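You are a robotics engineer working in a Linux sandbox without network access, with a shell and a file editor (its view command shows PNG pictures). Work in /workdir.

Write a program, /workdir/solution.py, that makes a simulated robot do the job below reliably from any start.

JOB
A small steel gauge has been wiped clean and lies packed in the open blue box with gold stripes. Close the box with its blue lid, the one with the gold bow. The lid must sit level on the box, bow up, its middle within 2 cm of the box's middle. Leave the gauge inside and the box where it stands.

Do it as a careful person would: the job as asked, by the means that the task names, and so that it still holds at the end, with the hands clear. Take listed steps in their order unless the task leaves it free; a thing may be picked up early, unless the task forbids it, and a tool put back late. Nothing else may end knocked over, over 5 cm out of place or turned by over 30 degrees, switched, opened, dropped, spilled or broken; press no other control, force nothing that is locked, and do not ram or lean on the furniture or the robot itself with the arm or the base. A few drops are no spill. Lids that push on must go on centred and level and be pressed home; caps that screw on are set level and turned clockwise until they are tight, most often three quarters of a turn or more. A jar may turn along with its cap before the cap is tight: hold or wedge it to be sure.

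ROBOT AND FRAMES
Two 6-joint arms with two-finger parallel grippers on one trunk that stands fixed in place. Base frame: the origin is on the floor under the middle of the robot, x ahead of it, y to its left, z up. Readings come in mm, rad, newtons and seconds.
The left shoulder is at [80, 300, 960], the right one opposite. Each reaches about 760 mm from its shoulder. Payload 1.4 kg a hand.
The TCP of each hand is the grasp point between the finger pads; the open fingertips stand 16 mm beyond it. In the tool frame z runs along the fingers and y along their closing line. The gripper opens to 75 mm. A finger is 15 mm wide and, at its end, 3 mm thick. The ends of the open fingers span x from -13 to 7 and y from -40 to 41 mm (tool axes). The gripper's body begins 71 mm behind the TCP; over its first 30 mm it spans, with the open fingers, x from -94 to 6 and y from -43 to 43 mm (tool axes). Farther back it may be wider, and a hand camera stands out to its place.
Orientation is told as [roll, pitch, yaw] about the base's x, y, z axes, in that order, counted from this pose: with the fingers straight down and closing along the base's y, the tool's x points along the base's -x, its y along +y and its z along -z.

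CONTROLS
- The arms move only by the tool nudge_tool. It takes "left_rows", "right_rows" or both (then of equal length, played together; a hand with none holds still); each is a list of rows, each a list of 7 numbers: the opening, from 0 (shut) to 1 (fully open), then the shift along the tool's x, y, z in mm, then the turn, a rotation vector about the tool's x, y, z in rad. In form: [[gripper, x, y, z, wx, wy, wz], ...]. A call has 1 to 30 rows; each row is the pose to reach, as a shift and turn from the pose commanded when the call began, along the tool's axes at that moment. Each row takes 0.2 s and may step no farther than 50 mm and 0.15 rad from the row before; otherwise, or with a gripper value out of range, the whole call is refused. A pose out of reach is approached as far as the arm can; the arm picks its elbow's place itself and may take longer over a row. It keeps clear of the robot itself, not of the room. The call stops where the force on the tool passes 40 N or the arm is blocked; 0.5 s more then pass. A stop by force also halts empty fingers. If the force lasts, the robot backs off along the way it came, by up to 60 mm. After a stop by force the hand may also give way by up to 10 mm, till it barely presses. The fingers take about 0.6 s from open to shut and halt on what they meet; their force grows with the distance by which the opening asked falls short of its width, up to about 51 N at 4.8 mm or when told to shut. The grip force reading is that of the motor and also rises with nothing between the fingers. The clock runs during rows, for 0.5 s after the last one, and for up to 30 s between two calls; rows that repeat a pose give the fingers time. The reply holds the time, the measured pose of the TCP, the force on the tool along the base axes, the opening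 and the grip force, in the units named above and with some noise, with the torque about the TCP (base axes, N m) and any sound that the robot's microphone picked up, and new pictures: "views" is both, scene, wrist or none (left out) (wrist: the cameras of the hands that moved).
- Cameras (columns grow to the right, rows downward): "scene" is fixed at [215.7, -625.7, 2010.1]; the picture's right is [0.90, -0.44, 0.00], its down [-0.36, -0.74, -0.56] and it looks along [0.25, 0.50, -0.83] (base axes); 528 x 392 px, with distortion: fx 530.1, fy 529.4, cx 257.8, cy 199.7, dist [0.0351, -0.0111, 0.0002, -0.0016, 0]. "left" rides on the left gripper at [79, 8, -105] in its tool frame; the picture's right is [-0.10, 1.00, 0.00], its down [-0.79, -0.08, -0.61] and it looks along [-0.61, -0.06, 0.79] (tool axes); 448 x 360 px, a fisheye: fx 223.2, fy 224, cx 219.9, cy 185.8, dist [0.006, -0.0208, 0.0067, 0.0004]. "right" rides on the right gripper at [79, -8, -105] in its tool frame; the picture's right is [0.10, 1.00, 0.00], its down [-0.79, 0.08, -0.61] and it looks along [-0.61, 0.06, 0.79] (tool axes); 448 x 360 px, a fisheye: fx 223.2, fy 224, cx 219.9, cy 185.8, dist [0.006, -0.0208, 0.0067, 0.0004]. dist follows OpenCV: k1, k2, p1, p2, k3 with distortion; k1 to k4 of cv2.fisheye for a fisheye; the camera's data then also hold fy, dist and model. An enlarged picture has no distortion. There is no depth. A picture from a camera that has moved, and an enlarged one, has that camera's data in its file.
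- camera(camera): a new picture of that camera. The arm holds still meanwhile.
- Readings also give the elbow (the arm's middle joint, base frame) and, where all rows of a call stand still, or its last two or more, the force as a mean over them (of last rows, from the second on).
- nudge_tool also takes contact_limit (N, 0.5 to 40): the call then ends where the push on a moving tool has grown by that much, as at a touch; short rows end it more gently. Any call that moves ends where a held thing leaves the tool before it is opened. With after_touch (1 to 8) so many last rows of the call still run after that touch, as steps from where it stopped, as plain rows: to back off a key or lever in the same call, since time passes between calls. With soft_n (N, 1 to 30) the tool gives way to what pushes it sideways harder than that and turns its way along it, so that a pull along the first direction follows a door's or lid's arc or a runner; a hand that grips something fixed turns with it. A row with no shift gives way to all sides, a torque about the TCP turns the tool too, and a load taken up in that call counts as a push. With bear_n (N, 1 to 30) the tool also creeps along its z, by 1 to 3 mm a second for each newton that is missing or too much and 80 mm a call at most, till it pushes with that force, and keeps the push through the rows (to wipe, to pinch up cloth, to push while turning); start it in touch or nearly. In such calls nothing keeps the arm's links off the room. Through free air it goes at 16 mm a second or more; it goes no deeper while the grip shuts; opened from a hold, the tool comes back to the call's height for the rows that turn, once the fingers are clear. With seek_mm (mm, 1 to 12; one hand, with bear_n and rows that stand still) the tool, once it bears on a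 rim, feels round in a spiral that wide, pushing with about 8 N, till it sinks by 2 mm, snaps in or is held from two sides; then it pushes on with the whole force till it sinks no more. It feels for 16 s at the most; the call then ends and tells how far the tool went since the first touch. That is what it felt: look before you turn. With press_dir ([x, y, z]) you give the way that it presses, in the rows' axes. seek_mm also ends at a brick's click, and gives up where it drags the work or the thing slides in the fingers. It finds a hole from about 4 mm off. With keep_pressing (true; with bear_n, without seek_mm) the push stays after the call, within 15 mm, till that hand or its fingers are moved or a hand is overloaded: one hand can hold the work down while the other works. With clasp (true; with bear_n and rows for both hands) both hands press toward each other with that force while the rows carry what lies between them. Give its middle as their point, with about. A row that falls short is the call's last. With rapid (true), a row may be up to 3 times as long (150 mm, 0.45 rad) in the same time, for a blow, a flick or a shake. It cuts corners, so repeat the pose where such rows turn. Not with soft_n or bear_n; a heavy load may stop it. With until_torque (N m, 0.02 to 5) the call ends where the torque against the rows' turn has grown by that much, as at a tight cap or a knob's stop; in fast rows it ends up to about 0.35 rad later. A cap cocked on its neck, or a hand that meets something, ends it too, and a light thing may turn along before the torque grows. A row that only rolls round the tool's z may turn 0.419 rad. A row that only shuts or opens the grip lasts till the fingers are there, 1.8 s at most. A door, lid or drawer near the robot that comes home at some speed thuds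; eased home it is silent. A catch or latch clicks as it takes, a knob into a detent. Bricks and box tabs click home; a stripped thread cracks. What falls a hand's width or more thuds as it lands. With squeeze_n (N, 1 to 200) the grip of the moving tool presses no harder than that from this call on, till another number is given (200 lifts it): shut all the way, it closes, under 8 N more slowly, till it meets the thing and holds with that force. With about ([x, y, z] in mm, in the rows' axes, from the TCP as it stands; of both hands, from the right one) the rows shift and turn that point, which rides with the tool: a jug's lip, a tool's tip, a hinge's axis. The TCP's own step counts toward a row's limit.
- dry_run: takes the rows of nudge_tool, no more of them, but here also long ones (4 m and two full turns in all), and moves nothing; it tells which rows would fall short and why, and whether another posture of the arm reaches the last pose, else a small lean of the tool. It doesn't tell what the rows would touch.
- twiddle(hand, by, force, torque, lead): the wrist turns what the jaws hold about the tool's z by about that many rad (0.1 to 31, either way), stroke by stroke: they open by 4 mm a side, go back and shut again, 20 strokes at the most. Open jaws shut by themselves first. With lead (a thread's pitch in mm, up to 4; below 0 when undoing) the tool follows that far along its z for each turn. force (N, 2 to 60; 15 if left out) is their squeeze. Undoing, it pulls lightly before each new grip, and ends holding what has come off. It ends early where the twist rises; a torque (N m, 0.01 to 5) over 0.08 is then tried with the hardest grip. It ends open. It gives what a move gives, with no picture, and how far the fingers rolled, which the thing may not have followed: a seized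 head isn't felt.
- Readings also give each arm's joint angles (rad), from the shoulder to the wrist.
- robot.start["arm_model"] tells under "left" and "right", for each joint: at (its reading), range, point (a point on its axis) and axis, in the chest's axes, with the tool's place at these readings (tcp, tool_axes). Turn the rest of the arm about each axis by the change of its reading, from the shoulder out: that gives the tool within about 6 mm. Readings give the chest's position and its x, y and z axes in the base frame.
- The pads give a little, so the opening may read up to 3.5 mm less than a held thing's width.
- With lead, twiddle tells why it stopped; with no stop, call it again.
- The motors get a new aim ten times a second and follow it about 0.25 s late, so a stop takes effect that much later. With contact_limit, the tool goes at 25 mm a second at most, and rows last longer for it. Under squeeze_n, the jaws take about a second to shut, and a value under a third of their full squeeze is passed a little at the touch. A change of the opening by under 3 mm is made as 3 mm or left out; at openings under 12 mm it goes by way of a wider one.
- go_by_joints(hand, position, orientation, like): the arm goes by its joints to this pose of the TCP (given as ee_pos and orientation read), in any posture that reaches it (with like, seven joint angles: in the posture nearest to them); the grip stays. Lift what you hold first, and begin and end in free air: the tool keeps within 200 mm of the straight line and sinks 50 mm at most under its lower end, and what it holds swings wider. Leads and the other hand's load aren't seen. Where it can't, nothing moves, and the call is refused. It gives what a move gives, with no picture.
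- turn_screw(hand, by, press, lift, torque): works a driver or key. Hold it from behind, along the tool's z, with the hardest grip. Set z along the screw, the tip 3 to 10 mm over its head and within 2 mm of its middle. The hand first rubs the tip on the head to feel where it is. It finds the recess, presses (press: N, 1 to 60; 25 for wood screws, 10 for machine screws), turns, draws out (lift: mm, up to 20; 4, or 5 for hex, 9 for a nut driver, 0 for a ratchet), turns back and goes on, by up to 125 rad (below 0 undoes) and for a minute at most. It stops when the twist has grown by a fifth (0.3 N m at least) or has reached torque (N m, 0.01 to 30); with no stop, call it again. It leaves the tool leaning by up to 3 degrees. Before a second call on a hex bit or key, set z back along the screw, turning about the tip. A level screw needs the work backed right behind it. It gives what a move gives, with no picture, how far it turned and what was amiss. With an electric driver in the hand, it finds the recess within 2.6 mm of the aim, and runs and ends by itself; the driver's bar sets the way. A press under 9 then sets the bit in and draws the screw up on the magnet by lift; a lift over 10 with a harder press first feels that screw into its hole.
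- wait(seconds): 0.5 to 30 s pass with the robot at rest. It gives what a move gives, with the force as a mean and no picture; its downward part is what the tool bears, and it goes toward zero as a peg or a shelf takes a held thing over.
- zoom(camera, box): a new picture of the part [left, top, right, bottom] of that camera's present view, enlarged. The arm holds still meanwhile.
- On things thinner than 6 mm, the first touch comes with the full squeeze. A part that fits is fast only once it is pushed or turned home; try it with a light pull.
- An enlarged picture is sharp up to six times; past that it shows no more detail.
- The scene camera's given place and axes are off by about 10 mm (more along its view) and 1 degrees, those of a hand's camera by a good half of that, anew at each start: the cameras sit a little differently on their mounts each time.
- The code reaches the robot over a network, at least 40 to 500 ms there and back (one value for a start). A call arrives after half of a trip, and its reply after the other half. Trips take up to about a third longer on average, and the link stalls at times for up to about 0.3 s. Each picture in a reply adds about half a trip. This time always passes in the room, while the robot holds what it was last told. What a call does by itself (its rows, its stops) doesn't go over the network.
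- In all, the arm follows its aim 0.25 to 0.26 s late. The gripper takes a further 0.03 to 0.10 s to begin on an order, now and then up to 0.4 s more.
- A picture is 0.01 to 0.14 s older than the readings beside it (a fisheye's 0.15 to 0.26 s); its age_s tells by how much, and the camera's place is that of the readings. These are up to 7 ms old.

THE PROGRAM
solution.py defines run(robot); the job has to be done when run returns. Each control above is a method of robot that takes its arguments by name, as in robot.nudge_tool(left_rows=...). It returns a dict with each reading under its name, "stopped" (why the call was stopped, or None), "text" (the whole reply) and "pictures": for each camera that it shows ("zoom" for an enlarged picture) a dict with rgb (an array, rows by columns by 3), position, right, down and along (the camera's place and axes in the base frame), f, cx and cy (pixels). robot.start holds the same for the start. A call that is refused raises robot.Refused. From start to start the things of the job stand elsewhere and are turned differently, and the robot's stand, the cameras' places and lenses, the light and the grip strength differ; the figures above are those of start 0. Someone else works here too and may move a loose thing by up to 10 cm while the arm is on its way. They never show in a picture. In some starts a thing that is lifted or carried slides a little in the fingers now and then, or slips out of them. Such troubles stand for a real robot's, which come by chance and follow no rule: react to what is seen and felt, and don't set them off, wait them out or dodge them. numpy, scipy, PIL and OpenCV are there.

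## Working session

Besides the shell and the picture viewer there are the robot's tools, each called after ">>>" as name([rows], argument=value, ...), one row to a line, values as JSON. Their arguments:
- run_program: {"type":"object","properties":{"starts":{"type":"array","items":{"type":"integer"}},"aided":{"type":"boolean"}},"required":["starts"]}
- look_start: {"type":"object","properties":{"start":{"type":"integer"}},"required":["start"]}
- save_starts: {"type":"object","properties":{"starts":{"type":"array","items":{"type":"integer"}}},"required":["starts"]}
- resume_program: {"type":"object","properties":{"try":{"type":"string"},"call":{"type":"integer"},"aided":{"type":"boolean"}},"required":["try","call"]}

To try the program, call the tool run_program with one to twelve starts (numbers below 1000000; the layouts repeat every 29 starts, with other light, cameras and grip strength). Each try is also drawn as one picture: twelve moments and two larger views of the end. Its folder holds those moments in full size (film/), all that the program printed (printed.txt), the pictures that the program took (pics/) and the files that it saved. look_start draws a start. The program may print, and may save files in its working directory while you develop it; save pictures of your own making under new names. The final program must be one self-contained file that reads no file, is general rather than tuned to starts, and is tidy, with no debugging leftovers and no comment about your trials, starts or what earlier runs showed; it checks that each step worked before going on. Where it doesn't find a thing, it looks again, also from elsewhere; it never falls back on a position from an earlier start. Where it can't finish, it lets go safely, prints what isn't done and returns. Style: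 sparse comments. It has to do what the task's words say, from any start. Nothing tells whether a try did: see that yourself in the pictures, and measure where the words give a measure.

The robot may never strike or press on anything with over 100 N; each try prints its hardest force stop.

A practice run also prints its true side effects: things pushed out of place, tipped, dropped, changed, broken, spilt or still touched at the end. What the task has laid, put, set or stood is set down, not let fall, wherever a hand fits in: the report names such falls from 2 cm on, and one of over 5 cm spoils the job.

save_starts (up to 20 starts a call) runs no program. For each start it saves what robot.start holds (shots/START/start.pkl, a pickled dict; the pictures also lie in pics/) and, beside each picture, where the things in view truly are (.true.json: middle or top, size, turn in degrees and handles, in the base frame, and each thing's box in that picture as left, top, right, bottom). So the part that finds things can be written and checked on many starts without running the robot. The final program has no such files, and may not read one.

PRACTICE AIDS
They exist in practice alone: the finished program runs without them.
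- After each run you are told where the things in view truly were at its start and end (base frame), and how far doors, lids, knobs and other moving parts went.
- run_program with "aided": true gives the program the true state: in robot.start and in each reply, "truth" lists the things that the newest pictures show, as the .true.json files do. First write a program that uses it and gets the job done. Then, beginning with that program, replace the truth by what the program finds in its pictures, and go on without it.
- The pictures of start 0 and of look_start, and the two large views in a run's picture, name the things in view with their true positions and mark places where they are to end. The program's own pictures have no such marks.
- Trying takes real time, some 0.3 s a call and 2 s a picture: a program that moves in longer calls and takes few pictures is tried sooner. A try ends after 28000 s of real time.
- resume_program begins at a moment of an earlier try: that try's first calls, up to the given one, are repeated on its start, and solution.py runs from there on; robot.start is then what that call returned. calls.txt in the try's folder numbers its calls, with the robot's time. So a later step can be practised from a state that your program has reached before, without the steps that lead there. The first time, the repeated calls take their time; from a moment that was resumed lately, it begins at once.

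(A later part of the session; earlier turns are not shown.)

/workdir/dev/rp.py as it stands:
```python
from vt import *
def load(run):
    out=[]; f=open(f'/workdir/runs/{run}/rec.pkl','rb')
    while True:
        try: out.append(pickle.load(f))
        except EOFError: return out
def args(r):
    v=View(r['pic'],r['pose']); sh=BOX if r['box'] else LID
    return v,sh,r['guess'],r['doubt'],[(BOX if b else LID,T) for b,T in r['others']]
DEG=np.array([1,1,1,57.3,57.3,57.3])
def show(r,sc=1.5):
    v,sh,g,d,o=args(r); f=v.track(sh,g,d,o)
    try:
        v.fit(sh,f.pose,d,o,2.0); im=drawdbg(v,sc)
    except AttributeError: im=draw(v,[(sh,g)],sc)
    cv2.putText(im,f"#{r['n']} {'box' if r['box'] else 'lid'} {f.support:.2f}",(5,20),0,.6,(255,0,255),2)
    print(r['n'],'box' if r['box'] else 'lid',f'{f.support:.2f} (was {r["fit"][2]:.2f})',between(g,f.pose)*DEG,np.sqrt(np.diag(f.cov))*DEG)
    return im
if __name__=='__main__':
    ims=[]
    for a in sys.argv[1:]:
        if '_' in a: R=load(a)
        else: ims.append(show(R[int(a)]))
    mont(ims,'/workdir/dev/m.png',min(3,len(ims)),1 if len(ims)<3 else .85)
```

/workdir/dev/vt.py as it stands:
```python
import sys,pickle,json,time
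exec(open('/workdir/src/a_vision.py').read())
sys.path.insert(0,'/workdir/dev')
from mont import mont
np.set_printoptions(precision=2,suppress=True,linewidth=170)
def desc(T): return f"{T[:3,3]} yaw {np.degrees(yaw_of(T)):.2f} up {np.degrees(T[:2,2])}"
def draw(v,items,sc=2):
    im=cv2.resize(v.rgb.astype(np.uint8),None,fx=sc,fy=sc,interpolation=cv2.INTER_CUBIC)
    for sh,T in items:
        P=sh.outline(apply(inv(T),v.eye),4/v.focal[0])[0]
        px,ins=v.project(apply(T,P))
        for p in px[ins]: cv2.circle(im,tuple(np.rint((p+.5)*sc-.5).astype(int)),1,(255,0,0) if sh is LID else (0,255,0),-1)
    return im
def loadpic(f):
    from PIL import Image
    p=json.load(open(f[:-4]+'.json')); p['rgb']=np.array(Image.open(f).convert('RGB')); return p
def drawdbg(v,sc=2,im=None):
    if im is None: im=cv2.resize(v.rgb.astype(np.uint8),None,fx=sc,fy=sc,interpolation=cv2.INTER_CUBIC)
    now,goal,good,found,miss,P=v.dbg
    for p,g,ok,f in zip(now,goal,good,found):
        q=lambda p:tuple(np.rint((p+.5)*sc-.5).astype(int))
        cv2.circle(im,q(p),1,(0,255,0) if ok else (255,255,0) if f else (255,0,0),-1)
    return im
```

```bash
cd /workdir; grep -v -e offsets runs/011_start6/dbg.txt | cut -c1-170 | sed -n '1,/carry/p'; cd dev; python3 rp.py 011_start6 6 7 8 9 15 21
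```

```text
calibrate True [ 79.2   1.9 -99.8]
calibrate True [  83.9   -7.  -109.5]
survey
    search scene lid 0.57 [ 542.5 -130.6  917.1] yaw 152.0 up [-0.3  0.7]
    search left lid 0.77 [ 558.3 -122.   903.9] yaw 150.5 up [-1.9 -0.8]
    see left lid 0.77 chi 0 [ 0.   0.   3.9  0.8 -1.9 -0. ] [2.4 3.3 1.7 0.6 0.6 0.9]
#0    miss scene lid 0.57
#1    see right lid 0.74 chi 1 [ 5.5  5.6 -5.  -1.   0.3  0.3] [1.5 1.  1.2 0.5 0.5 0.4]
    search scene box 0.75 [ 544.7  143.4 1004.8] yaw 0.7 up [-1.6  0. ]
    see scene box 0.75 chi 2 [ 0.   0.   7.8 -0.  -1.6  0. ] [2.1 4.6 6.5 0.7 0.6 0.6]
#2    see left box 0.80 chi 4 [23.1  8.1  1.7 -0.2 -1.  -0.3] [1.4 0.7 1.3 0.3 0.5 0.3]
#3    see right box 0.84 chi 1 [ 3.2  2.3 -1.3  0.1 -0.2 -0.8] [1.6 2.5 1.6 0.8 0.6 0.8]
  t=6 box [551.3 153.8 997.3] yaw 0.8 up [-0.  0.] | lid [ 548.9 -115.2  899.6] yaw 151.8 up [0. 0.] | rel [  -6.1 -269.   -97.7] yaw 151.0 up [ 0.1 -0. ]
     truth ([555.0, 150.0, 948.0], 90.0, 0) ([549.0, -118.0, 926.0], -29.0, 0)
take left cost 0.00 lean 50 skew 0
#4    see left lid 0.91 chi 2 [-3.3 -1.1 10.3 -0.9 -0.4  0.5] [0.3 0.2 0.2 0.2 0.2 0.3]
  t=14 box [552.9 153.2 997.2] yaw 0.4 up [-0.1  0. ] | lid [ 547.8 -115.2  899.7] yaw -28.0 up [0. 0.] | rel [  -7.  -268.3  -97.6] yaw -28.4 up [ 0.1 -0. ]
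     truth ([555.0, 150.0, 948.0], 90.0, 0) ([549.0, -118.0, 926.0], -29.0, 0)
      home [ 1.9  2.6 -3.8  0.2  0.3 -0.1] lag [ 1.4  1.  -5.4  0.4  0.3 -0.1]
#5    see left lid 0.89 chi 1 [ 1.   2.6  0.1 -0.  -0.   0.4] [0.2 0.2 0.1 0.1 0.2 0.2]
  t=16 box [552.5 153.3 997.2] yaw 0.4 up [-0.1  0. ] | lid [ 547.8 -113.2  899.7] yaw -27.7 up [0. 0.] | rel [  -6.8 -266.5  -97.6] yaw -28.1 up [ 0.1 -0. ]
     truth ([555.0, 150.0, 948.0], 90.0, 0) ([549.0, -118.0, 926.0], -29.0, 0)
      home [ 0.5 -0.2 -2.7 -0.  -0.1  0.1] lag [ 1.9  0.9 -5.   0.4  0.2  0. ]
      home [-0.6  0.7 -3.7  0.2  0.2  0. ] lag [ 1.2  1.6 -8.2  0.6  0.4  0. ]
      home [-0.2 -0.   2.7 -0.2 -0.2  0. ] lag [ 1.   1.5 -4.7  0.4  0.2  0. ]
      home [-0.2  0.1  1.3 -0.1 -0.2  0.1] lag [ 0.8  1.6 -3.9  0.3  0.1  0.1]
#6    see left lid 0.83 chi 0 [-0.8 -0.5  0.4 -0.1 -0.1 -0.1] [0.1 0.2 0.1 0.1 0.1 0.2]
      home [-1.  -0.3  1.7 -0.2 -0.2 -0. ] lag [ 0.8  1.6 -3.9  0.3  0.1  0.1]
shut 16.7
#7    see left lid 0.86 chi 0 [-0.7  0.5  2.9 -0.   0.2  0. ] [0.1 0.2 0.1 0.1 0.1 0.2]
  grasp [-6.5 -1.  44.4] [  5.9 -50.2   0.2] 16.7
#8    see left lid 0.85 chi 0 [-0.1  0.   0.  -0.   0.   0. ] [0.1 0.2 0.1 0.1 0.1 0.2]
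  grasp [-6.5 -1.  44.4] [  5.8 -50.2   0.2] 16.7
carry 0.0 ['[ 546.4  -57.7 1015.2] yaw -27.9 up [ 0. -0.]', '[ 552.4  153.4 1015.2] yaw 0.4 up [-0.1  0. ]']
6 lid 0.83 (was 0.83) [-0.79 -0.48  0.37 -0.1  -0.06 -0.11] [0.14 0.18 0.09 0.11 0.12 0.25]
7 lid 0.86 (was 0.86) [-0.67  0.51  2.88 -0.04  0.18  0.02] [0.14 0.18 0.09 0.11 0.12 0.24]
8 lid 0.85 (was 0.85) [-0.08  0.01  0.   -0.02  0.    0.  ] [0.14 0.18 0.09 0.11 0.12 0.25]
9 lid 0.86 (was 0.86) [-4.73  3.63 -0.81  2.59  6.95  0.56] [0.52 0.42 0.14 0.13 0.12 0.28]
15 lid 0.93 (was 0.93) [-2.28 -1.24  0.76 -0.15 -0.04 -0.61] [0.2  0.23 0.09 0.09 0.1  0.28]
21 lid 0.94 (was 0.94) [-0.46 -0.13 -3.73  0.03  3.13  0.16] [0.38 0.17 1.54 0.09 1.37 0.27]
```

View /workdir/dev/m.png

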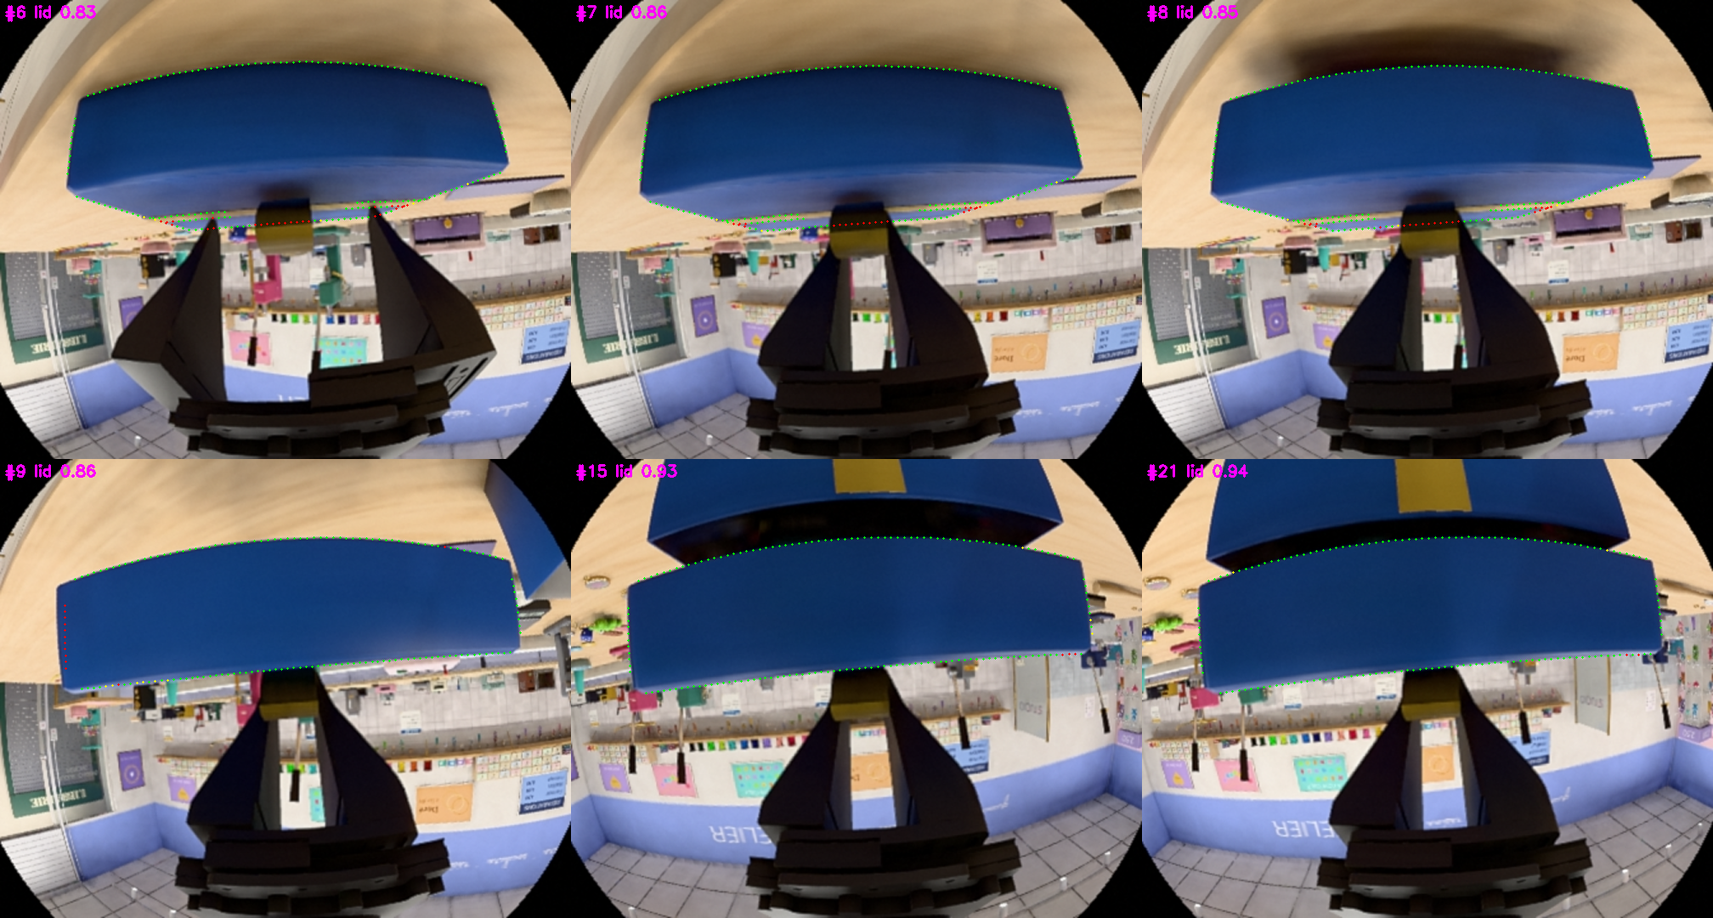

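```bash
cd /workdir/dev; python3 rp.py 011_start6 41 42 47 48 43 44
```

```text
41 box 0.70 (was 0.70) [ 0.87  0.56  0.15  0.47 -0.31 -0.32] [0.49 1.2  0.68 0.57 0.16 0.67]
42 lid 0.76 (was 0.76) [ 1.57  2.97 -2.92  0.38  2.56 -1.33] [0.5  1.13 0.3  0.25 0.14 0.27]
47 box 0.67 (was 0.67) [ 7.56 10.73 -1.42  3.17 -1.85 -5.27] [0.8  1.91 0.94 0.84 0.27 0.49]
48 lid 0.74 (was 0.74) [-6.06 -6.85 -5.33 -0.02  2.66  1.11] [0.42 1.06 0.39 0.34 0.12 0.22]
43 box 0.52 (was 0.52) [ 0.91  2.49 -0.47 -0.41 -1.52 -0.14] [1.15 2.02 2.01 1.12 0.7  0.42]
44 lid 0.57 (was 0.57) [-1.72 -0.53  0.1  -0.39  0.83 -0.36] [0.37 0.71 0.81 0.21 0.2  0.11]
```

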